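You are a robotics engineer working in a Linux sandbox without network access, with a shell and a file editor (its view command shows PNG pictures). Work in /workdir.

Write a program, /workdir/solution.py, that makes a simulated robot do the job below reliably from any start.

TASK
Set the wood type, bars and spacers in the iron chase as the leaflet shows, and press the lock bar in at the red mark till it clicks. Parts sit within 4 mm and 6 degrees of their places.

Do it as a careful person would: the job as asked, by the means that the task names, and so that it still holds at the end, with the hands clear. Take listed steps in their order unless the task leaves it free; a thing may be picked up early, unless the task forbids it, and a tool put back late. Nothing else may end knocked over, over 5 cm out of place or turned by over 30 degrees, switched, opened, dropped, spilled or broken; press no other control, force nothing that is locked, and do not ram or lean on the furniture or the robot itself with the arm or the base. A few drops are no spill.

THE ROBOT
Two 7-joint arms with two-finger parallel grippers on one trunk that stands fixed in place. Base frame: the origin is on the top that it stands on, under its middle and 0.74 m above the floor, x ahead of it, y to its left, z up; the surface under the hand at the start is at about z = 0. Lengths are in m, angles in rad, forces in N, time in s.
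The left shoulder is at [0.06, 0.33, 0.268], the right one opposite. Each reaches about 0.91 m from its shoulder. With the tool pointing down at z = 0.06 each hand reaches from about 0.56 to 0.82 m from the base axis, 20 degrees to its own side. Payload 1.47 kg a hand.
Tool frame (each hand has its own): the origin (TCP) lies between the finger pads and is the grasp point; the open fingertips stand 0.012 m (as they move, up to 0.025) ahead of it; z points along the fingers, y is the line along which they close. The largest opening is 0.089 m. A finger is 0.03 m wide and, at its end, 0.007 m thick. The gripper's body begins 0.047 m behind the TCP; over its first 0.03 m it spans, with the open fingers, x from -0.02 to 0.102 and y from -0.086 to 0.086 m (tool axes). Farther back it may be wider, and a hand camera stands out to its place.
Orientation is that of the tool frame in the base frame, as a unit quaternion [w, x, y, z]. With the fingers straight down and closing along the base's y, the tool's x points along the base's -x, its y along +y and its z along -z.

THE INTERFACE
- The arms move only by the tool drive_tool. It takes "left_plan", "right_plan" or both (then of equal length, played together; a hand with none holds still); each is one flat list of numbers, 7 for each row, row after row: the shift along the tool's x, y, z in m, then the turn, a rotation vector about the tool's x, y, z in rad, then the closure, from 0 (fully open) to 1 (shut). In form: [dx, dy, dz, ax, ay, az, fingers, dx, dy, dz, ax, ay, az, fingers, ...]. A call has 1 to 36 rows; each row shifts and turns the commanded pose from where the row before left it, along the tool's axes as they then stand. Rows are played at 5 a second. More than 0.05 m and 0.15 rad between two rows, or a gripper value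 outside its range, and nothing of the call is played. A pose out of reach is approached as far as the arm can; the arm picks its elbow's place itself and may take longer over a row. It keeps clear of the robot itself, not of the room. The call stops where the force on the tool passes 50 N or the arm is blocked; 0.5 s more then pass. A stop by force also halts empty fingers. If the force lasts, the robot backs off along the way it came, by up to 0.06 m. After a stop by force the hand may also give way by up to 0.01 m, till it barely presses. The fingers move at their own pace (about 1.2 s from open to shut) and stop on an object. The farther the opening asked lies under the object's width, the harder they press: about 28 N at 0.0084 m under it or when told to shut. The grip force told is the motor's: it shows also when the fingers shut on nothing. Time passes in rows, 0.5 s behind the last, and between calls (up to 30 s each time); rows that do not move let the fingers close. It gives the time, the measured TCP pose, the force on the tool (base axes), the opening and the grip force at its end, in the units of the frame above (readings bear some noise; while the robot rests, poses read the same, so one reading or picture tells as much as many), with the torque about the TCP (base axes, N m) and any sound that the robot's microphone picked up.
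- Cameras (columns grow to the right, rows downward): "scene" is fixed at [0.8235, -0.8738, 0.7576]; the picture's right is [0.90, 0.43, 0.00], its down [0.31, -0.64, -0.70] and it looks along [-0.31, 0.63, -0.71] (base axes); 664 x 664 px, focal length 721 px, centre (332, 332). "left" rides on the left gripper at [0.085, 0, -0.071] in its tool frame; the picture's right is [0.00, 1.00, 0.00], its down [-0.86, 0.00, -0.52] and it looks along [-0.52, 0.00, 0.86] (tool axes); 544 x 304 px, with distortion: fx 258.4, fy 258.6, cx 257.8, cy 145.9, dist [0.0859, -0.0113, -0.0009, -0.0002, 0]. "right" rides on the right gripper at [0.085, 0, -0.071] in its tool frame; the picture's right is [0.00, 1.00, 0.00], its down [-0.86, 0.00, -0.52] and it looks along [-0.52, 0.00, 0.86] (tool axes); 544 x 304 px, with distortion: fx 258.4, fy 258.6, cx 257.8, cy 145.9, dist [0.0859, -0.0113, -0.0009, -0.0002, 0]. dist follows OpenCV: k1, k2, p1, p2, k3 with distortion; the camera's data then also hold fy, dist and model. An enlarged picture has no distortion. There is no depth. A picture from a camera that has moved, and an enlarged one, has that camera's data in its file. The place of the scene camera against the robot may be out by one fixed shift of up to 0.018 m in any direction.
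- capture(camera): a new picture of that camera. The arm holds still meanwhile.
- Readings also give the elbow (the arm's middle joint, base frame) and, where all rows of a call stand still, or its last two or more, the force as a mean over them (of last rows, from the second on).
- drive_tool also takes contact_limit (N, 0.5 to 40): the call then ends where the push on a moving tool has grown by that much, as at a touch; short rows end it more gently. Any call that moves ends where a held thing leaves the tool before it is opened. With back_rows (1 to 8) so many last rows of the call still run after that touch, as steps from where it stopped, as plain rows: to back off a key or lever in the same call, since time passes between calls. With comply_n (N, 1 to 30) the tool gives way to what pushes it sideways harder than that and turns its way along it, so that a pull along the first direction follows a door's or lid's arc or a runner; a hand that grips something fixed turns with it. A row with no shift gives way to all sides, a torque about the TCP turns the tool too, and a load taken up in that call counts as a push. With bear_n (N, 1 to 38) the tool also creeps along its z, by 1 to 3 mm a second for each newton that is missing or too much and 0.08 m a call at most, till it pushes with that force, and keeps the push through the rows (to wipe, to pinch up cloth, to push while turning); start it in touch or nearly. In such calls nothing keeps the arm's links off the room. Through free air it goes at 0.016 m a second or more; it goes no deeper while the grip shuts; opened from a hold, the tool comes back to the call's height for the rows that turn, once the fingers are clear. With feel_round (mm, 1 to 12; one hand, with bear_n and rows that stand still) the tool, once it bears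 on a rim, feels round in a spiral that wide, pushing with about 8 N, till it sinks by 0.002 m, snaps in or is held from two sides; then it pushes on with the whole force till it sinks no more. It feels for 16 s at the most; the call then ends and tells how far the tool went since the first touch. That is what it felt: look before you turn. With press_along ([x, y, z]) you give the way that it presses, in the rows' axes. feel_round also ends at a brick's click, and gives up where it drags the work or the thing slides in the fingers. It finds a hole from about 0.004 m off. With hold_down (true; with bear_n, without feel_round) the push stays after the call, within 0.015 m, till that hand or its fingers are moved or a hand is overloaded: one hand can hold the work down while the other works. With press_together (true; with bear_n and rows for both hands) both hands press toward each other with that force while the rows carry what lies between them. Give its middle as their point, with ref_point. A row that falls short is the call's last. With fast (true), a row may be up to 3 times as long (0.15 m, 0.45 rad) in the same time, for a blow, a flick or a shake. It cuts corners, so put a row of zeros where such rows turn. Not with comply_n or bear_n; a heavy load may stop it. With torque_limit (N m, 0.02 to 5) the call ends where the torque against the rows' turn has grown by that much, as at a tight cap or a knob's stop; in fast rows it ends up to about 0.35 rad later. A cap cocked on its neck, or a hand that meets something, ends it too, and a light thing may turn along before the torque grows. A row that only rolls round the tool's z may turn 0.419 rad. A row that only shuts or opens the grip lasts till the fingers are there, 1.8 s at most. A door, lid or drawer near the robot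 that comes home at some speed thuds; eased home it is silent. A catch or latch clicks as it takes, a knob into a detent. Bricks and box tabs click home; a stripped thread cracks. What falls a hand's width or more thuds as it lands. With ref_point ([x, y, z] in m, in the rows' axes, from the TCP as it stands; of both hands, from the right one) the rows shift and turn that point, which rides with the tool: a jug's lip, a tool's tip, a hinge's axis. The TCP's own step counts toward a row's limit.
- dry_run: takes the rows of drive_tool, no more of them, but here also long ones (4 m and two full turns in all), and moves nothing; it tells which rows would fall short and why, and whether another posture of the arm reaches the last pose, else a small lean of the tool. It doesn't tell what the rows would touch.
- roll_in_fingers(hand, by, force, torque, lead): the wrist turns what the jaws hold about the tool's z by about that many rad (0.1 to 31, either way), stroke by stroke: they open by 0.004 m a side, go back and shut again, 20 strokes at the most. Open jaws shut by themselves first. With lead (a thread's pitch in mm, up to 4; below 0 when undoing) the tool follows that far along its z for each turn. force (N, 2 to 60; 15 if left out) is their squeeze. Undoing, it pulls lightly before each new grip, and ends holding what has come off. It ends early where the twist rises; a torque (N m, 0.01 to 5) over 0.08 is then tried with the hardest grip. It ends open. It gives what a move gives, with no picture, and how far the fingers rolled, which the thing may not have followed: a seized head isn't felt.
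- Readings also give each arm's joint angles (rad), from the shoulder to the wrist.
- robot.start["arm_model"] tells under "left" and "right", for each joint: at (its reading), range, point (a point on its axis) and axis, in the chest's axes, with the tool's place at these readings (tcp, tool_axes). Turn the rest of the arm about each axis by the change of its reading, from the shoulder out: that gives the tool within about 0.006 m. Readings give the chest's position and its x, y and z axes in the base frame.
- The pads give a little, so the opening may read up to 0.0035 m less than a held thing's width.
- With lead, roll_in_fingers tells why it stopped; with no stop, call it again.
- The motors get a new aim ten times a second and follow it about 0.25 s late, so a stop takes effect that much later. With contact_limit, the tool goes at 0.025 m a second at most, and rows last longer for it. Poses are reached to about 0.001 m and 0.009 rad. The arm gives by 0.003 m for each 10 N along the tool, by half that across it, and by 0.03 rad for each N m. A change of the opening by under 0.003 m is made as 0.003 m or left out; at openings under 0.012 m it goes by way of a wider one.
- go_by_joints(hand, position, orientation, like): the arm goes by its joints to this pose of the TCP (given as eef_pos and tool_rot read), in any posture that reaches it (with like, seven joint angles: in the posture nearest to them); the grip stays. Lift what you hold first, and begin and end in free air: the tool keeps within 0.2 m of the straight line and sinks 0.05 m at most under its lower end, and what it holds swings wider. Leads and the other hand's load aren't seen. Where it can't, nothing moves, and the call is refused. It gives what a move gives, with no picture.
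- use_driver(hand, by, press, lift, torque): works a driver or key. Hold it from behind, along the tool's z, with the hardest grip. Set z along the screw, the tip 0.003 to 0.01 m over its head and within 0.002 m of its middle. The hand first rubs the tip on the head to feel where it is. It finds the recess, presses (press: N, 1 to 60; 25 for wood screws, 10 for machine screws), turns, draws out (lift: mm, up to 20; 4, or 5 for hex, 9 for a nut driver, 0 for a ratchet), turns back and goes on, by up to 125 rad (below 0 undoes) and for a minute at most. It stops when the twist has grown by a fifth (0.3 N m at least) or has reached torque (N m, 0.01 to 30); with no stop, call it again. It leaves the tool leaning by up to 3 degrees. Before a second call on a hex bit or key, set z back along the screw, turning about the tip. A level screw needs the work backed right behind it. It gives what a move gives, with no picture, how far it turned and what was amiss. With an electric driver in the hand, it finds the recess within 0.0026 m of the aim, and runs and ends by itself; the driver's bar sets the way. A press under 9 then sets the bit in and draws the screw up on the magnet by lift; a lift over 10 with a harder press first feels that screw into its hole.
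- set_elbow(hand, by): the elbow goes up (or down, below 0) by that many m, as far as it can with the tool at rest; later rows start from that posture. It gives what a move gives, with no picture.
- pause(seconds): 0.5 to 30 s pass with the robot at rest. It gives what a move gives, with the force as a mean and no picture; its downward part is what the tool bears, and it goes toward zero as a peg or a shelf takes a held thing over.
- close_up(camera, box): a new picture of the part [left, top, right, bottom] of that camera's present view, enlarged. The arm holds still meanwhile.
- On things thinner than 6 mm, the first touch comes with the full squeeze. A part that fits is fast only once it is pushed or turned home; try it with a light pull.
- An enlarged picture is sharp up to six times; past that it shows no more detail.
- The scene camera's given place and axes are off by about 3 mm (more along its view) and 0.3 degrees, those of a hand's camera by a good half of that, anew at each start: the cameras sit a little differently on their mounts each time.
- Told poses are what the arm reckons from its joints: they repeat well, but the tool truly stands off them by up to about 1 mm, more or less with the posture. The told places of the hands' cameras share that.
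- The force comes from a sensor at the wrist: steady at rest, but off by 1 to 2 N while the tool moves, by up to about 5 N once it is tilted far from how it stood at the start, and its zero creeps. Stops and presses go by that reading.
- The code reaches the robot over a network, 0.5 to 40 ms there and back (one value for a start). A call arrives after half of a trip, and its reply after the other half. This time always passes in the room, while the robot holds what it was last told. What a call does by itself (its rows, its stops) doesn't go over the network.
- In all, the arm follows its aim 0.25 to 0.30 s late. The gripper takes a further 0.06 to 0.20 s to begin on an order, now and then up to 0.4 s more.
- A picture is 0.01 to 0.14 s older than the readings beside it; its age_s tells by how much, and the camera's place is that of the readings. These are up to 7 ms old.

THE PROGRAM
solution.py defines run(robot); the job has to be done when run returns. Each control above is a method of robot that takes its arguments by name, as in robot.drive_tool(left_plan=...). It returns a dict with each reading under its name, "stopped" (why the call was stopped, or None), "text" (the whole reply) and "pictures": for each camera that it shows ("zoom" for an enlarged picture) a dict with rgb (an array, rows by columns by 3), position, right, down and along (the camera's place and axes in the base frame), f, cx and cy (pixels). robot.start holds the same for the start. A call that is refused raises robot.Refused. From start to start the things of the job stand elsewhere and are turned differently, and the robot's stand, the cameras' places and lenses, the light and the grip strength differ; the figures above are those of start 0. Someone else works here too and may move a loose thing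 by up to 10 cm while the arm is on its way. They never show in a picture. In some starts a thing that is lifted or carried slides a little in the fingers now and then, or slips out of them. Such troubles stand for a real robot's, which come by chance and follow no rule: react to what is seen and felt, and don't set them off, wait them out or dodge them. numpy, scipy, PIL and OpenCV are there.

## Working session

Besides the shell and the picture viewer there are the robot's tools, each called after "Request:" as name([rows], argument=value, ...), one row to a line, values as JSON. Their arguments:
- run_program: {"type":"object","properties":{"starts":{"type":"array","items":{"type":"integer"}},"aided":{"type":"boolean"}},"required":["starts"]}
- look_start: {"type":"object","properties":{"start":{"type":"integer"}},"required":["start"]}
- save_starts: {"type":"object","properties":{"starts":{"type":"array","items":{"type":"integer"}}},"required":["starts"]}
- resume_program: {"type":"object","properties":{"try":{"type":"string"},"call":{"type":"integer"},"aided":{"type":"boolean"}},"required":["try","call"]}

Start 0 reads:
clock: 0.0
left_eef_pos: [0.4553, -0.0834, 0.2612]
left_tool_rot: [0.0, 0.0, 1.0, 0.0]
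left_contact_force: [0.0, 0.0, 0.0]
left_torque: [0.0, 0.0, 0.0]
left_grip_width: 0.0888
left_finger_force: 0.0
left_joint angles: [0.693, 0.335, 0.14, 1.517, -0.047, 1.292, -2.302]
left_elbow: [0.1671, 0.2311, 0.528]
right_eef_pos: [0.3944, -0.505, 0.283]
right_tool_rot: [-0.001, 0.0, 1.0, 0.001]
right_contact_force: [0.0, 0.0, 0.0]
right_torque: [0.0, 0.0, 0.0]
right_grip_width: 0.0888
right_finger_force: 0.1
right_joint angles: [-1.101, -0.4, 0.527, 2.218, 0.206, 1.281, 2.473]
right_elbow: [0.051, -0.2541, 0.5561]
chest position: [-0.0001, -0.0001, 0.268]
chest axes: [[1.0, 0.0, 0.0], [0.0, 1.0, 0.0], [0.0, 0.0, 1.0]]
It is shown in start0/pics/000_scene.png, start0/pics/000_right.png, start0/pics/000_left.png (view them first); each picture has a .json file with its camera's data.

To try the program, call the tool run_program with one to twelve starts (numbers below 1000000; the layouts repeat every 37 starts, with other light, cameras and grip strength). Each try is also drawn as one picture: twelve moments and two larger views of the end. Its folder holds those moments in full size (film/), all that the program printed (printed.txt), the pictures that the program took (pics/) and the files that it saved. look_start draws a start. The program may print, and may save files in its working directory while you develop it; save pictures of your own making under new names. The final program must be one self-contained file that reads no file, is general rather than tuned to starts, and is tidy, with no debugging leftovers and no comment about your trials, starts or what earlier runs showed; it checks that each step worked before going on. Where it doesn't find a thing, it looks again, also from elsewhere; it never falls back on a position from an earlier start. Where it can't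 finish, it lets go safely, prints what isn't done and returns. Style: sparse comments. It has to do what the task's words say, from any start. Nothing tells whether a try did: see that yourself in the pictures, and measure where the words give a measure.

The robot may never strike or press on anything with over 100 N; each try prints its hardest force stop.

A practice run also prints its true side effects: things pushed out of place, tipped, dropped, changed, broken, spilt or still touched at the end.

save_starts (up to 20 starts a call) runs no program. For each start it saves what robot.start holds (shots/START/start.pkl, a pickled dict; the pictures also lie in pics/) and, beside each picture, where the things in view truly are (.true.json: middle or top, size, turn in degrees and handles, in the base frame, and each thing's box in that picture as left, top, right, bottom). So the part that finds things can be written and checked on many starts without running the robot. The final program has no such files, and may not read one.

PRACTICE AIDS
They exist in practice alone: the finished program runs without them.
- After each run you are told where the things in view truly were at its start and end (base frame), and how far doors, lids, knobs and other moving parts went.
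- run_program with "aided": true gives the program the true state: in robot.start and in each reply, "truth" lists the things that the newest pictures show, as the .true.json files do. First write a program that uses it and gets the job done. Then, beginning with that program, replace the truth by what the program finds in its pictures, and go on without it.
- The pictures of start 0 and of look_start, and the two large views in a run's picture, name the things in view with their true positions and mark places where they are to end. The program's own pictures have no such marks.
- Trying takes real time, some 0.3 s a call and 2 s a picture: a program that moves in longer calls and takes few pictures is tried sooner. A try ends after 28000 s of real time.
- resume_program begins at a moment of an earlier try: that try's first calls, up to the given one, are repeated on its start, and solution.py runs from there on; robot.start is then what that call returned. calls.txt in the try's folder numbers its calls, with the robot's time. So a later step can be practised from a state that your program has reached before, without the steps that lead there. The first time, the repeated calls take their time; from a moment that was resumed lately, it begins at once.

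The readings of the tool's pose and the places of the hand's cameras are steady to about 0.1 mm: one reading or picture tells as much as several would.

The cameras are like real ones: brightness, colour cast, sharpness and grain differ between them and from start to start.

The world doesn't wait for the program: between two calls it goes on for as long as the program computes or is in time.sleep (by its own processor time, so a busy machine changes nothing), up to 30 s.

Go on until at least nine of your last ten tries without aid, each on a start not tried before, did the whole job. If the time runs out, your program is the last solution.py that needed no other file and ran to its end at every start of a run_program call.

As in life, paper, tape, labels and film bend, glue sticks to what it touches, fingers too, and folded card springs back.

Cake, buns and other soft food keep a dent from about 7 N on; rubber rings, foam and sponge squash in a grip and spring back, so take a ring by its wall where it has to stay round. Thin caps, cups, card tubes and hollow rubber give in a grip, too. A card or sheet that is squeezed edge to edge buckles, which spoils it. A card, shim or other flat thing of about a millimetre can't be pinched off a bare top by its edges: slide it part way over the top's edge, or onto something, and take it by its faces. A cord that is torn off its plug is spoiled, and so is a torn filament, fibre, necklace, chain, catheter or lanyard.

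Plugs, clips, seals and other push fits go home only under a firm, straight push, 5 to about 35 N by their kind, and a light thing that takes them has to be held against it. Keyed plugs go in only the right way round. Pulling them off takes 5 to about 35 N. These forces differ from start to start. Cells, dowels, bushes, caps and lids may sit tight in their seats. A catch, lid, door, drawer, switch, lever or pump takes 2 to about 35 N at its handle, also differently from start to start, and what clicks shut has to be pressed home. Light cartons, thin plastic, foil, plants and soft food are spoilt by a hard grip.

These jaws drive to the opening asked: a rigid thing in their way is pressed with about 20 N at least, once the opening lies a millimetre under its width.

```bash
cd /workdir; ls -laR . | head -50; cat start0/pics/*.json; nproc; free -g; python3 -c "import numpy, scipy, cv2, PIL; print(numpy.__version__, scipy.__version__, cv2.__version__, PIL.__version__)"; pip list 2>/dev/null
```

```text
.:
total 16
drwxr-xr-x  4 agent agent 4096 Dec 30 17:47 .
drwxr-xr-x 22 root  root  4096 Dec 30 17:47 ..
drwxr-xr-x  2 agent agent 4096 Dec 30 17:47 pics
drwxr-xr-x  3 agent agent 4096 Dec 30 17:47 start0

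./pics:
total 8
drwxr-xr-x 2 agent agent 4096 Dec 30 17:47 .
drwxr-xr-x 4 agent agent 4096 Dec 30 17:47 ..

./start0:
total 12
drwxr-xr-x 3 agent agent 4096 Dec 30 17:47 .
drwxr-xr-x 4 agent agent 4096 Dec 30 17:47 ..
drwxr-xr-x 2 agent agent 4096 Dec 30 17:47 pics

./start0/pics:
total 1292
drwxr-xr-x 2 agent agent   4096 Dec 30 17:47 .
drwxr-xr-x 3 agent agent   4096 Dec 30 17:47 ..
-rw-r--r-- 1 agent agent    277 Jan  1  1970 000_left.json
-rw-r--r-- 1 agent agent 278587 Jan  1  1970 000_left.png
-rw-r--r-- 1 agent agent    276 Jan  1  1970 000_right.json
-rw-r--r-- 1 agent agent 255972 Jan  1  1970 000_right.png
-rw-r--r-- 1 agent agent    197 Jan  1  1970 000_scene.json
-rw-r--r-- 1 agent agent 760889 Jan  1  1970 000_scene.png
{"position": [0.3706, -0.0825, 0.3318], "right": [0.001, 1.0, -0.0003], "down": [0.8565, -0.0007, 0.5162], "along": [0.5162, -0.0008, -0.8565], "f": 258.4, "cx": 257.8, "cy": 145.9, "fy": 258.6, "dist": [0.0859, -0.0113, -0.0009, -0.0002, 0], "model": "radial", "age_s": 0.028}{"position": [0.3086, -0.5051, 0.3562], "right": [0.0006, 1.0, 0.0017], "down": [0.8572, -0.0014, 0.5149], "along": [0.5149, 0.0012, -0.8572], "f": 258.4, "cx": 257.8, "cy": 145.9, "fy": 258.6, "dist": [0.0859, -0.0113, -0.0009, -0.0002, 0], "model": "radial", "age_s": 0.041}{"position": [0.8235, -0.8738, 0.7576], "right": [0.9007, 0.4345, 0.0], "down": [0.3092, -0.641, -0.7025], "along": [-0.3052, 0.6327, -0.7117], "f": 721.1, "cx": 332.0, "cy": 332.0, "age_s": 0.025}2
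               total        used        free      shared  buff/cache   available
Mem:               3           0           3           0           0           3
Swap:              0           0           0
2.3.5 1.16.1 4.12.0 12.3.0
```

View /workdir/start0/pics/000_scene.png

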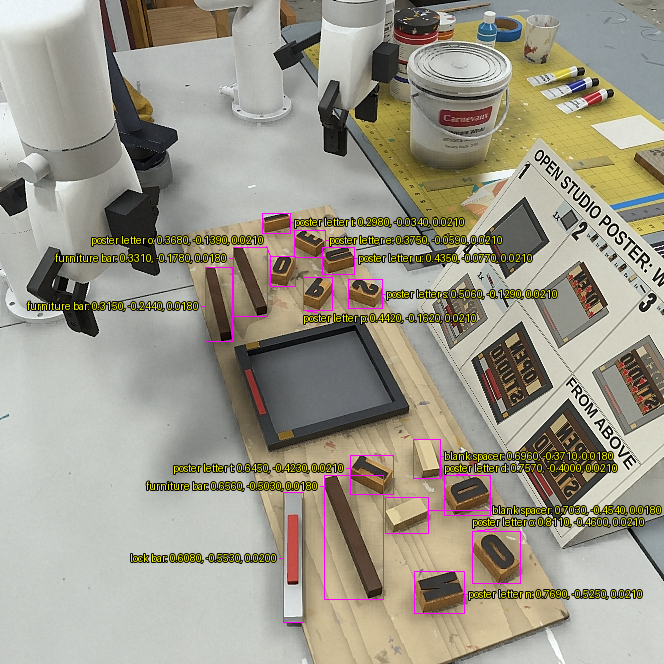

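View /workdir/start0/pics/000_right.png

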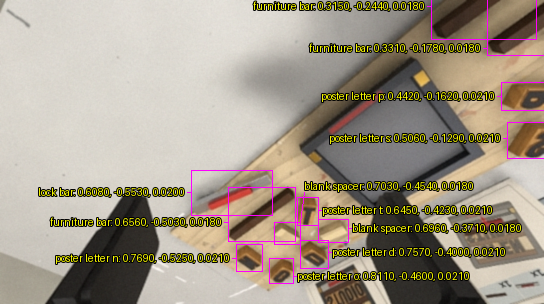

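View /workdir/start0/pics/000_left.png

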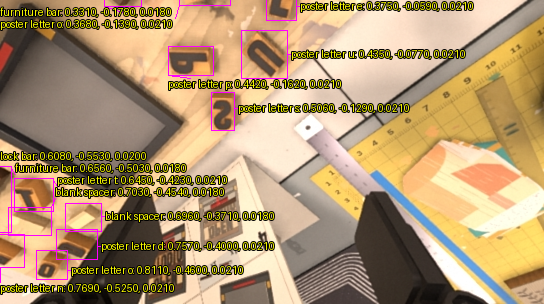

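Request:
save_starts(starts=[0,1,2,3,4,5,6,7,8,9,10,11,12,13,14,15,16,17,18,19])

```text
shots/0: start.pkl, pics/000_scene.true.json, pics/000_right.true.json, pics/000_left.true.json
shots/1: start.pkl, pics/000_scene.true.json, pics/000_right.true.json, pics/000_left.true.json
shots/2: start.pkl, pics/000_scene.true.json, pics/000_right.true.json, pics/000_left.true.json
shots/3: start.pkl, pics/000_scene.true.json, pics/000_right.true.json, pics/000_left.true.json
shots/4: start.pkl, pics/000_scene.true.json, pics/000_right.true.json, pics/000_left.true.json
shots/5: start.pkl, pics/000_scene.true.json, pics/000_right.true.json, pics/000_left.true.json
shots/6: start.pkl, pics/000_scene.true.json, pics/000_right.true.json, pics/000_left.true.json
shots/7: start.pkl, pics/000_scene.true.json, pics/000_right.true.json, pics/000_left.true.json
shots/8: start.pkl, pics/000_scene.true.json, pics/000_right.true.json, pics/000_left.true.json
shots/9: start.pkl, pics/000_scene.true.json, pics/000_right.true.json, pics/000_left.true.json
shots/10: start.pkl, pics/000_scene.true.json, pics/000_right.true.json, pics/000_left.true.json
shots/11: start.pkl, pics/000_scene.true.json, pics/000_right.true.json, pics/000_left.true.json
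shots/12: start.pkl, pics/000_scene.true.json, pics/000_right.true.json, pics/000_left.true.json
shots/13: start.pkl, pics/000_scene.true.json, pics/000_right.true.json, pics/000_left.true.json
shots/14: start.pkl, pics/000_scene.true.json, pics/000_right.true.json, pics/000_left.true.json
shots/15: start.pkl, pics/000_scene.true.json, pics/000_right.true.json, pics/000_left.true.json
shots/16: start.pkl, pics/000_scene.true.json, pics/000_right.true.json, pics/000_left.true.json
shots/17: start.pkl, pics/000_scene.true.json, pics/000_right.true.json, pics/000_left.true.json
shots/18: start.pkl, pics/000_scene.true.json, pics/000_right.true.json, pics/000_left.true.json
shots/19: start.pkl, pics/000_scene.true.json, pics/000_right.true.json, pics/000_left.true.json
```

```bash
cd /workdir; cat > solution.py <<'EOF'
import numpy as np
from PIL import Image
def run(robot):
    print(robot.start.keys())
    print(robot.start.get("text"))
    print(robot.start.get("truth"))
    print(robot.start["arm_model"])
    for i,b in enumerate([[410,130,664,560],[430,140,664,374],[420,300,664,544],[470,190,590,310],[530,230,650,350],[420,250,540,370],[460,310,580,430],[560,320,664,424],[520,380,650,510],[225,300,425,470]]):
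        r = robot.close_up(camera="scene", box=b)
        print(r["text"], r["pictures"]["zoom"]["rgb"].shape, {k:v for k,v in r["pictures"]["zoom"].items() if k!="rgb"})
EOF
```

```text
(no output)
```

Request:
run_program(starts=[0], aided=true)

```text
start 0: the program ran to its end; ended at 0 s after 10 calls; force stops 0; side effects: none; picture: runs/002_start0/film.png
truly, at the start (base frame, m): furniture bar middle [0.331, -0.178, 0.018], turned -45.0 degrees; blank spacer middle [0.696, -0.371, 0.018], turned -145.0 degrees; poster letter o middle [0.811, -0.46, 0.021], turned -123.0 degrees; poster letter p middle [0.442, -0.162, 0.021], turned 179.0 degrees; poster letter e middle [0.375, -0.059, 0.021], turned -102.0 degrees; poster letter n middle [0.769, -0.525, 0.021], turned -48.0 degrees; blank spacer middle [0.703, -0.454, 0.018], turned -39.0 degrees; furniture bar middle [0.656, -0.503, 0.018], turned -45.0 degrees; poster letter s middle [0.506, -0.129, 0.021], turned 88.0 degrees; poster letter t middle [0.645, -0.423, 0.021], turned 84.0 degrees; poster letter u middle [0.435, -0.077, 0.021], turned -41.0 degrees; poster letter d middle [0.757, -0.4, 0.021], turned -42.0 degrees; poster letter i middle [0.298, -0.034, 0.021], turned 137.0 degrees; poster letter o middle [0.368, -0.139, 0.021], turned -168.0 degrees; furniture bar middle [0.315, -0.244, 0.018], turned 131.0 degrees; lock bar middle [0.608, -0.553, 0.02], turned -62.0 degrees
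truly, at the end (base frame, m): furniture bar middle [0.331, -0.178, 0.018], turned -45.0 degrees; blank spacer middle [0.696, -0.371, 0.018], turned -145.0 degrees; poster letter o middle [0.811, -0.46, 0.021], turned -123.0 degrees; poster letter p middle [0.442, -0.162, 0.021], turned 179.0 degrees; poster letter e middle [0.375, -0.059, 0.021], turned -102.0 degrees; poster letter n middle [0.769, -0.525, 0.021], turned -48.0 degrees; blank spacer middle [0.703, -0.454, 0.018], turned -39.0 degrees; furniture bar middle [0.656, -0.503, 0.018], turned -45.0 degrees; poster letter s middle [0.506, -0.129, 0.021], turned 88.0 degrees; poster letter t middle [0.645, -0.423, 0.021], turned 84.0 degrees; poster letter u middle [0.435, -0.077, 0.021], turned -41.0 degrees; poster letter d middle [0.757, -0.4, 0.021], turned -42.0 degrees; poster letter i middle [0.298, -0.034, 0.021], turned 137.0 degrees; poster letter o middle [0.368, -0.139, 0.021], turned -168.0 degrees; furniture bar middle [0.315, -0.244, 0.018], turned 131.0 degrees; lock bar middle [0.608, -0.553, 0.02], turned -62.0 degrees
([ 0.3092, -0.641 , -0.7025]), 'along': array([-0.3052,  0.6327, -0.7117]), 'f': 2046.2, 'cx': -278.1, 'cy': 544.8, 'age_s': 0.025}
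2.72 times; it has an f, cx and cy of its own (664, 664, 3) {'position': array([ 0.8235, -0.8738,  0.7576]), 'right': array([0.9007, 0.4345, 0.    ]), 'down': array([ 0.3092, -0.641 , -0.7025]), 'along': array([-0.3052,  0.6327, -0.7117]), 'f': 1962.4, 'cx': -239.5, 'cy': 87.1, 'age_s': 0.041}
5.53 times; it has an f, cx and cy of its own (664, 664, 3) {'position': array([ 0.8235, -0.8738,  0.7576]), 'right': array([0.9007, 0.4345, 0.    ]), 'down': array([ 0.3092, -0.641 , -0.7025]), 'along': array([-0.3052,  0.6327, -0.7117]), 'f': 3990.2, 'cx': -763.6, 'cy': 785.7, 'age_s': 0.025}
5.53 times; it has an f, cx and cy of its own (664, 664, 3) {'position': array([ 0.8235, -0.8738,  0.7576]), 'right': array([0.9007, 0.4345, 0.    ]), 'down': array([ 0.3092, -0.641 , -0.7025]), 'along': array([-0.3052,  0.6327, -0.7117]), 'f': 3990.2, 'cx': -1095.6, 'cy': 564.4, 'age_s': 0.041}
5.53 times; it has an f, cx and cy of its own (664, 664, 3) {'position': array([ 0.8235, -0.8738,  0.7576]), 'right': array([0.9007, 0.4345, 0.    ]), 'down': array([ 0.3092, -0.641 , -0.7025]), 'along': array([-0.3052,  0.6327, -0.7117]), 'f': 3990.2, 'cx': -486.9, 'cy': 453.7, 'age_s': 0.048}
5.53 times; it has an f, cx and cy of its own (664, 664, 3) {'position': array([ 0.8235, -0.8738,  0.7576]), 'right': array([0.9007, 0.4345, 0.    ]), 'down': array([ 0.3092, -0.641 , -0.7025]), 'along': array([-0.3052,  0.6327, -0.7117]), 'f': 3990.2, 'cx': -708.3, 'cy': 121.7, 'age_s': 0.021}
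6.38 times; it has an f, cx and cy of its own (664, 664, 3) {'position': array([ 0.8235, -0.8738,  0.7576]), 'right': array([0.9007, 0.4345, 0.    ]), 'down': array([ 0.3092, -0.641 , -0.7025]), 'along': array([-0.3052,  0.6327, -0.7117]), 'f': 4604.0, 'cx': -1455.7, 'cy': 76.6, 'age_s': 0.038}
5.11 times; it has an f, cx and cy of its own (664, 664, 3) {'position': array([ 0.8235, -0.8738,  0.7576]), 'right': array([0.9007, 0.4345, 0.    ]), 'down': array([ 0.3092, -0.641 , -0.7025]), 'along': array([-0.3052,  0.6327, -0.7117]), 'f': 3683.2, 'cx': -960.2, 'cy': -245.2, 'age_s': 0.021}
3.32 times; it has an f, cx and cy of its own (664, 664, 3) {'position': array([ 0.8235, -0.8738,  0.7576]), 'right': array([0.9007, 0.4345, 0.    ]), 'down': array([ 0.3092, -0.641 , -0.7025]), 'along': array([-0.3052,  0.6327, -0.7117]), 'f': 2394.1, 'cx': 355.2, 'cy': 156.0, 'age_s': 0.038}
```

```bash
cd /workdir; ls -R runs/002_start0 shots/0; cat runs/002_start0/printed.txt | head -c 12000; cat shots/0/pics/000_scene.true.json
```

```text
runs/002_start0:
calls.txt
film
film.png
pics
printed.txt
solution.py

runs/002_start0/film:
00_0s.png
01_0s.png
02_0s.png
03_0s.png
04_0s.png
05_0s.png
06_0s.png
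07_0s.png
08_0s.png
09_0s.png
10_0s.png
11_0s.png

runs/002_start0/pics:
000_left.json
000_left.png
000_right.json
000_right.png
000_scene.json
000_scene.png
001_zoom.json
001_zoom.png
002_zoom.json
002_zoom.png
003_zoom.json
003_zoom.png
004_zoom.json
004_zoom.png
005_zoom.json
005_zoom.png
006_zoom.json
006_zoom.png
007_zoom.json
007_zoom.png
008_zoom.json
008_zoom.png
009_zoom.json
009_zoom.png
010_zoom.json
010_zoom.png

shots/0:
pics
start.pkl

shots/0/pics:
000_left.json
000_left.png
000_left.true.json
000_right.json
000_right.png
000_right.true.json
000_scene.json
000_scene.png
000_scene.true.json
dict_keys(['stopped', 'text', 'clock', 'left_eef_pos', 'left_tool_rot', 'left_contact_force', 'left_torque', 'left_grip_width', 'left_finger_force', 'left_joint angles', 'left_elbow', 'right_eef_pos', 'right_tool_rot', 'right_contact_force', 'right_torque', 'right_grip_width', 'right_finger_force', 'right_joint angles', 'right_elbow', 'chest position', 'chest axes', 'truth', 'pictures', 'arm_model'])
clock: 0.0
left_eef_pos: [0.4553, -0.0834, 0.2612]
left_tool_rot: [0.0, 0.0, 1.0, 0.0]
left_contact_force: [0.0, 0.0, 0.0]
left_torque: [0.0, 0.0, 0.0]
left_grip_width: 0.0888
left_finger_force: 0.0
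left_joint angles: [0.693, 0.335, 0.14, 1.517, -0.047, 1.292, -2.302]
left_elbow: [0.1671, 0.2311, 0.528]
right_eef_pos: [0.3944, -0.505, 0.283]
right_tool_rot: [-0.001, 0.0, 1.0, 0.001]
right_contact_force: [0.0, 0.0, 0.0]
right_torque: [0.0, 0.0, 0.0]
right_grip_width: 0.0888
right_finger_force: 0.1
right_joint angles: [-1.101, -0.4, 0.527, 2.218, 0.206, 1.281, 2.473]
right_elbow: [0.051, -0.2541, 0.5561]
chest position: [-0.0001, -0.0001, 0.268]
chest axes: [[1.0, 0.0, 0.0], [0.0, 1.0, 0.0], [0.0, 0.0, 1.0]]
[{'name': 'furniture bar', 'centre': [0.331, -0.178, 0.018], 'size': [0.148, 0.016, 0.017], 'yaw': -45.0, 'tilt': 0, 'foot_top_z': [0.009, 0.026]}, {'name': 'blank spacer', 'centre': [0.696, -0.371, 0.018], 'size': [0.021, 0.045, 0.017], 'yaw': -145.0, 'tilt': 0, 'foot_top_z': [0.009, 0.026]}, {'name': 'poster letter o', 'centre': [0.811, -0.46, 0.021], 'size': [0.027, 0.045, 0.023], 'yaw': -123.0, 'tilt': 0, 'foot_top_z': [0.009, 0.032]}, {'name': 'poster letter p', 'centre': [0.442, -0.162, 0.021], 'size': [0.027, 0.045, 0.023], 'yaw': 179.0, 'tilt': 0, 'foot_top_z': [0.009, 0.032]}, {'name': 'poster letter e', 'centre': [0.375, -0.059, 0.021], 'size': [0.023, 0.045, 0.023], 'yaw': -102.0, 'tilt': 0, 'foot_top_z': [0.009, 0.032]}, {'name': 'poster letter n', 'centre': [0.769, -0.525, 0.021], 'size': [0.027, 0.045, 0.023], 'yaw': -48.0, 'tilt': 0, 'foot_top_z': [0.009, 0.032]}, {'name': 'blank spacer', 'centre': [0.703, -0.454, 0.018], 'size': [0.021, 0.045, 0.017], 'yaw': -39.0, 'tilt': 0, 'foot_top_z': [0.009, 0.026]}, {'name': 'furniture bar', 'centre': [0.656, -0.503, 0.018], 'size': [0.148, 0.016, 0.017], 'yaw': -45.0, 'tilt': 0, 'foot_top_z': [0.009, 0.026]}, {'name': 'poster letter s', 'centre': [0.506, -0.129, 0.021], 'size': [0.027, 0.045, 0.023], 'yaw':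 88.0, 'tilt': 0, 'foot_top_z': [0.009, 0.032]}, {'name': 'poster letter t', 'centre': [0.645, -0.423, 0.021], 'size': [0.025, 0.045, 0.023], 'yaw': 84.0, 'tilt': 0, 'foot_top_z': [0.009, 0.032]}, {'name': 'poster letter u', 'centre': [0.435, -0.077, 0.021], 'size': [0.027, 0.045, 0.023], 'yaw': -41.0, 'tilt': 0, 'foot_top_z': [0.009, 0.032]}, {'name': 'poster letter d', 'centre': [0.757, -0.4, 0.021], 'size': [0.027, 0.045, 0.023], 'yaw': -42.0, 'tilt': 0, 'foot_top_z': [0.009, 0.032]}, {'name': 'poster letter i', 'centre': [0.298, -0.034, 0.021], 'size': [0.014, 0.045, 0.023], 'yaw': 137.0, 'tilt': 0, 'foot_top_z': [0.009, 0.032]}, {'name': 'poster letter o', 'centre': [0.368, -0.139, 0.021], 'size': [0.027, 0.045, 0.023], 'yaw': -168.0, 'tilt': 0, 'foot_top_z': [0.009, 0.032]}, {'name': 'furniture bar', 'centre': [0.315, -0.244, 0.018], 'size': [0.148, 0.016, 0.017], 'yaw': 131.0, 'tilt': 0, 'foot_top_z': [0.009, 0.026]}, {'name': 'lock bar', 'centre': [0.608, -0.553, 0.02], 'size': [0.148, 0.02, 0.022], 'yaw': -62.0, 'tilt': 0, 'foot_top_z': [0.009, 0.031]}]
{'left': {'at': [0.6929, 0.3351, 0.14032, 1.51704, -0.04782, 1.29207, -2.30279], 'range': [[-3.05433, 3.05433], [-2.02458, 2.05949], [-3.05433, 3.05433], [-0.05236, 3.15905], [-3.05433, 3.05433], [-1.65806, 3.10669], [-3.05433, 3.05433]], 'point': [[0.06, 0.33, 0.0], [0.06, 0.33, 0.0], [0.1341, 0.2685, 0.2767], [0.1672, 0.2314, 0.2596], [0.4044, -0.0268, 0.2401], [0.4044, -0.0268, 0.2401], [0.4552, -0.0834, 0.1431]], 'axis': [[0.0, 0.0, -1.0], [0.6387, 0.7694, 0.0], [-0.253, 0.2101, -0.9444], [0.734, 0.6776, -0.046], [-0.6429, 0.7151, 0.2745], [0.7437, 0.6686, 0.0], [-0.0004, 0.0005, 1.0]], 'slides': [False, False, False, False, False, False, False], 'tcp': [0.4553, -0.0834, -0.0067], 'tool_axes': [[-1.0, -0.0002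, -0.0004], [-0.0002, 1.0, -0.0005], [0.0004, -0.0005, -1.0]]}, 'right': {'at': [-1.10078, -0.39933, 0.52639, 2.21744, 0.20612, 1.2816, 2.47243], 'range': [[-3.05433, 3.05433], [-2.02458, 2.05949], [-3.05433, 3.05433], [-0.05236, 3.15905], [-3.05433, 3.05433], [-1.65806, 3.10669], [-3.05433, 3.05433]], 'point': [[0.06, -0.33, 0.0], [0.06, -0.33, 0.0], [0.0084, -0.2284, 0.27], [0.0509, -0.2538, 0.2876], [0.3352, -0.4583, 0.2621], [0.3352, -0.4583, 0.2621], [0.3947, -0.5053, 0.1649]], 'axis': [[0.0, 0.0, 1.0], [0.8915, 0.4529, 0.0], [-0.1761, 0.3467, 0.9213], [0.5611, 0.8043, -0.1954], [0.7516, -0.594, -0.2868], [0.6202, 0.7844, 0.0006], [-0.001, 0.0016, -1.0]], 'slides': [False, False, False, False, False, False, False], 'tcp': [0.3945, -0.5051, 0.0151], 'tool_axes': [[-1.0, -0.0002, 0.001], [-0.0002, 1.0, 0.0016], [-0.001, 0.0016, -1.0]]}}
1.54 times; it has an f, cx and cy of its own (664, 664, 3) {'position': array([ 0.8235, -0.8738,  0.7576]), 'right': array([0.9007, 0.4345, 0.    ]), 'down': array([ 0.3092, -0.641 , -0.7025]), 'along': array([-0.3052,  0.6327, -0.7117]), 'f': 1113.5, 'cx': 151.3, 'cy': 311.9, 'age_s': 0.041}
2.84 times; it has an f, cx and cy of its own (664, 664, 3) {'position': array([ 0.8235, -0.8738,  0.7576]), 'right': array([0.9007, 0.4345, 0.    ]), 'down': array([ 0.3092, -0.641 , -0.7025]), 'along': array([-0.3052,  0.6327, -0.7117]), 'f': 2046.2, 'cx': -278.1, 'cy': 544.8, 'age_s': 0.025}
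2.72 times; it has an f, cx and cy of its own (664, 664, 3) {'position': array([ 0.8235, -0.8738,  0.7576]), 'right': array([0.9007, 0.4345, 0.    ]), 'down': array([ 0.3092, -0.641 , -0.7025]), 'along': array([-0.3052,  0.6327, -0.7117]), 'f': 1962.4, 'cx': -239.5, 'cy': 87.1, 'age_s': 0.041}
5.53 times; it has an f, cx and cy of its own (664, 664, 3) {'position': array([ 0.8235, -0.8738,  0.7576]), 'right': array([0.9007, 0.4345, 0.    ]), 'down': array([ 0.3092, -0.641 , -0.7025]), 'along': array([-0.3052,  0.6327, -0.7117]), 'f': 3990.2, 'cx': -763.6, 'cy': 785.7, 'age_s': 0.025}
5.53 times; it has an f, cx and cy of its own (664, 664, 3) {'position': array([ 0.8235, -0.8738,  0.7576]), 'right': array([0.9007, 0.4345, 0.    ]), 'down': array([ 0.3092, -0.641 , -0.7025]), 'along': array([-0.3052,  0.6327, -0.7117]), 'f': 3990.2, 'cx': -1095.6, 'cy': 564.4, 'age_s': 0.041}
5.53 times; it has an f, cx and cy of its own (664, 664, 3) {'position': array([ 0.8235, -0.8738,  0.7576]), 'right': array([0.9007, 0.4345, 0.    ]), 'down': array([ 0.3092, -0.641 , -0.7025]), 'along': array([-0.3052,  0.6327, -0.7117]), 'f': 3990.2, 'cx': -486.9, 'cy': 453.7, 'age_s': 0.048}
5.53 times; it has an f, cx and cy of its own (664, 664, 3) {'position': array([ 0.8235, -0.8738,  0.7576]), 'right': array([0.9007, 0.4345, 0.    ]), 'down': array([ 0.3092, -0.641 , -0.7025]), 'along': array([-0.3052,  0.6327, -0.7117]), 'f': 3990.2, 'cx': -708.3, 'cy': 121.7, 'age_s': 0.021}
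6.38 times; it has an f, cx and cy of its own (664, 664, 3) {'position': array([ 0.8235, -0.8738,  0.7576]), 'right': array([0.9007, 0.4345, 0.    ]), 'down': array([ 0.3092, -0.641 , -0.7025]), 'along': array([-0.3052,  0.6327, -0.7117]), 'f': 4604.0, 'cx': -1455.7, 'cy': 76.6, 'age_s': 0.038}
5.11 times; it has an f, cx and cy of its own (664, 664, 3) {'position': array([ 0.8235, -0.8738,  0.7576]), 'right': array([0.9007, 0.4345, 0.    ]), 'down': array([ 0.3092, -0.641 , -0.7025]), 'along': array([-0.3052,  0.6327, -0.7117]), 'f': 3683.2, 'cx': -960.2, 'cy': -245.2, 'age_s': 0.021}
3.32 times; it has an f, cx and cy of its own (664, 664, 3) {'position': array([ 0.8235, -0.8738,  0.7576]), 'right': array([0.9007, 0.4345, 0.    ]), 'down': array([ 0.3092, -0.641 , -0.7025]), 'along': array([-0.3052,  0.6327, -0.7117]), 'f': 2394.1, 'cx': 355.2, 'cy': 156.0, 'age_s': 0.038}
{"time_s": 0.0, "things": [{"name": "furniture bar", "centre": [0.331, -0.178, 0.018], "size": [0.148, 0.016, 0.017], "yaw": -45.0, "tilt": 0, "foot_top_z": [0.009, 0.026], "box": [233, 247, 267, 316]}, {"name": "blank spacer", "centre": [0.696, -0.371, 0.018], "size": [0.021, 0.045, 0.017], "yaw": -145.0, "tilt": 0, "foot_top_z": [0.009, 0.026], "box": [413, 439, 440, 478]}, {"name": "poster letter o", "centre": [0.811, -0.46, 0.021], "size": [0.027, 0.045, 0.023], "yaw": -123.0, "tilt": 0, "foot_top_z": [0.009, 0.032], "box": [472, 531, 520, 583]}, {"name": "poster letter p", "centre": [0.442, -0.162, 0.021], "size": [0.027, 0.045, 0.023], "yaw": 179.0, "tilt": 0, "foot_top_z": [0.009, 0.032], "box": [303, 277, 332, 310]}, {"name": "poster letter e", "centre": [0.375, -0.059, 0.021], "size": [0.023, 0.045, 0.023], "yaw": -102.0, "tilt": 0, "foot_top_z": [0.009, 0.032], "box": [294, 230, 325, 257]},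 {"name": "poster letter n", "centre": [0.769, -0.525, 0.021], "size": [0.027, 0.045, 0.023], "yaw": -48.0, "tilt": 0, "foot_top_z": [0.009, 0.032], "box": [414, 571, 464, 613]}, {"name": "blank spacer", "centre": [0.703, -0.454, 0.018], "size": [0.021, 0.045, 0.017], "yaw": -39.0, "tilt": 0, "foot_top_z": [0.009, 0.026], "box": [385, 497, 428, 533]}, {"name": "furniture bar", "centre": [0.656, -0.503, 0.018], "size": [0.148, 0.016, 0.017], "yaw": -45.0, "tilt": 0, "foot_top_z": [0.009, 0.026], "box": [324, 475, 383, 599]}, {"name": "poster letter s", "centre": [0.506, -0.129, 0.021], "size": [0.027, 0.045, 0.023], "yaw": 88.0, "tilt": 0, "foot_top_z": [0.009, 0.032], "box": [348, 279, 382, 308]}, {"name": "poster letter t", "centre": [0.645, -0.423, 0.021], "size": [0.025, 0.045, 0.023], "yaw": 84.0, "tilt": 0, "foot_top_z": [0.009, 0.032], "box": [350, 455, 393, 494]}, {"name": "poster letter u", "centre": [0.435, -0.077, 0.021], "size": [0.027, 0.045, 0.023], "yaw": -41.0, "tilt": 0, "foot_top_z": [0.009, 0.032], "box": [322, 247, 354, 274]}, {"name": "poster letter d", "centre": [0.757, -0.4, 0.021], "size": [0.027, 0.045, 0.023], "yaw": -42.0, "tilt": 0, "foot_top_z": [0.009, 0.032], "box": [444, 475, 490, 515]}, {"name": "poster letter i", "centre": [0.298, -0.034, 0.021], "size": [0.014, 0.045, 0.023], "yaw": 137.0, "tilt": 0, "foot_top_z": [0.009, 0.032], "box": [262, 213, 290, 233]}, {"name": "poster letter o", "centre": [0.368, -0.139, 0.021], "size": [0.027, 0.045, 0.023], "yaw": -168.0, "tilt": 0, "foot_top_z": [0.009, 0.032], "box": [270, 256, 295, 286]}, {"name": "furniture bar", "centre": [0.315, -0.244, 0.018], "size": [0.148, 0.016, 0.017], "yaw": 131.0, "tilt": 0, "foot_top_z": [0.009, 0.026], "box": [205, 267, 232, 341]}, {"name": "lock bar", "centre":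 [0.608, -0.553, 0.02], "size": [0.148, 0.02, 0.022], "yaw": -62.0, "tilt": 0, "foot_top_z": [0.009, 0.031], "box": [283, 492, 303, 622]}]}
```

View /workdir/runs/002_start0/film.png

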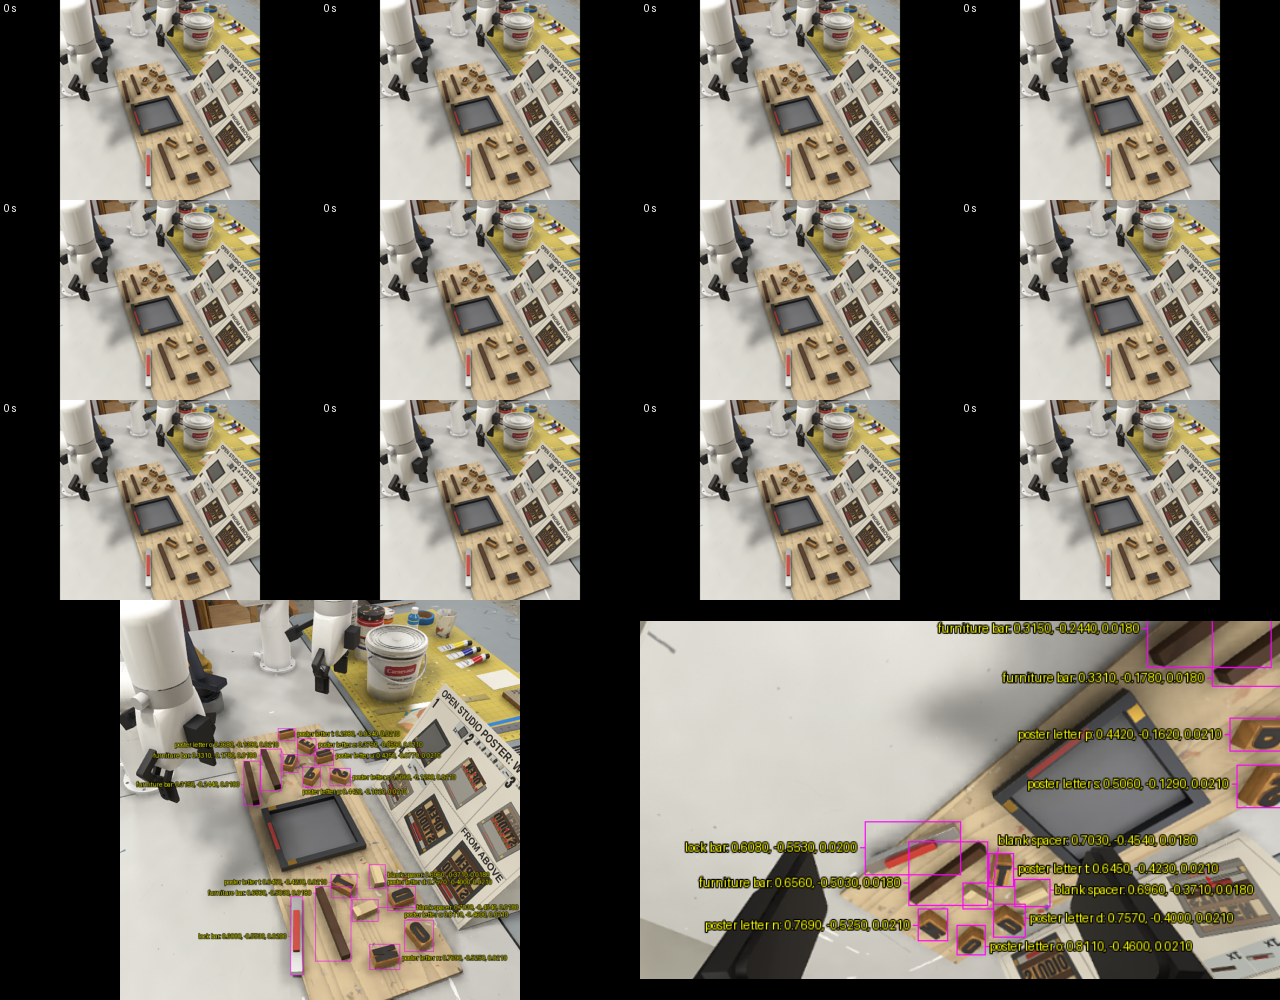

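View /workdir/runs/002_start0/pics/001_zoom.png

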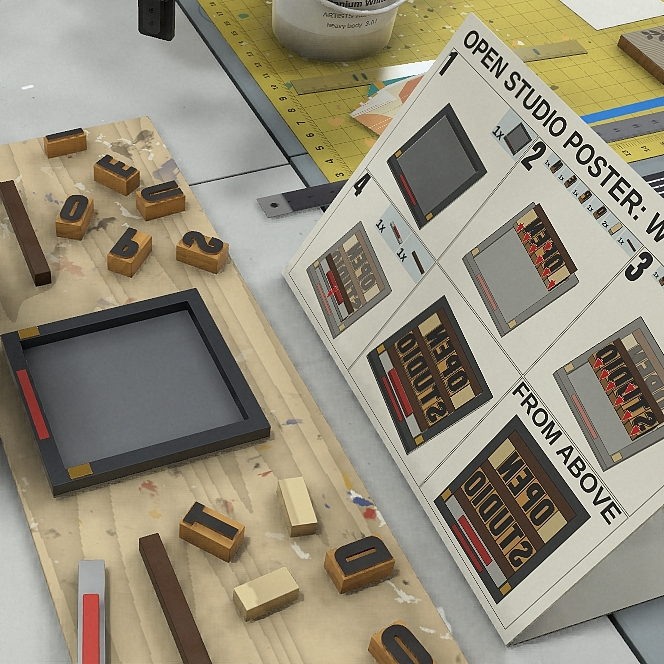

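View /workdir/runs/002_start0/pics/002_zoom.png

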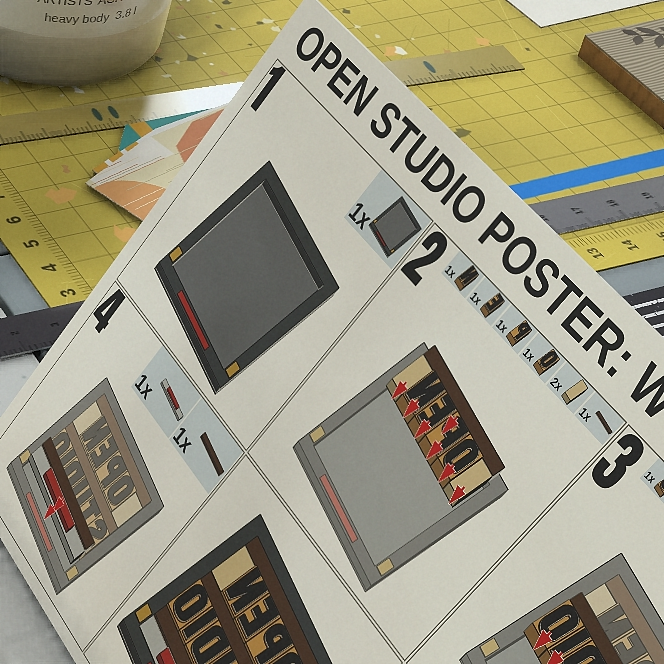

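View /workdir/runs/002_start0/pics/003_zoom.png

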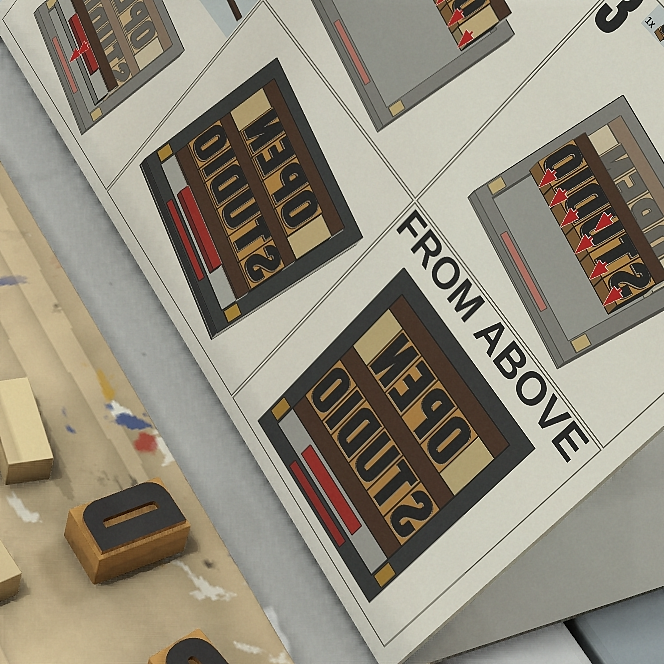

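View /workdir/runs/002_start0/pics/010_zoom.png

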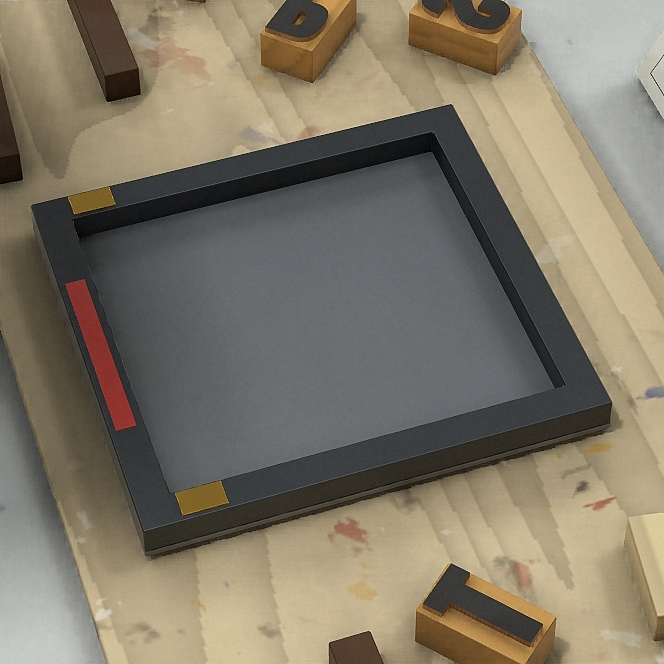

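```bash
cd /workdir; python3 -c "
from PIL import Image
W=Image.new('RGB',(400*4,400*3))
for i in range(12):
    W.paste(Image.open(f'shots/{i}/pics/000_scene.png').resize((400,400),Image.LANCZOS),(400*(i%4),400*(i//4)))
W.save('pics/m0.png')
"
```

```text
(no output)
```

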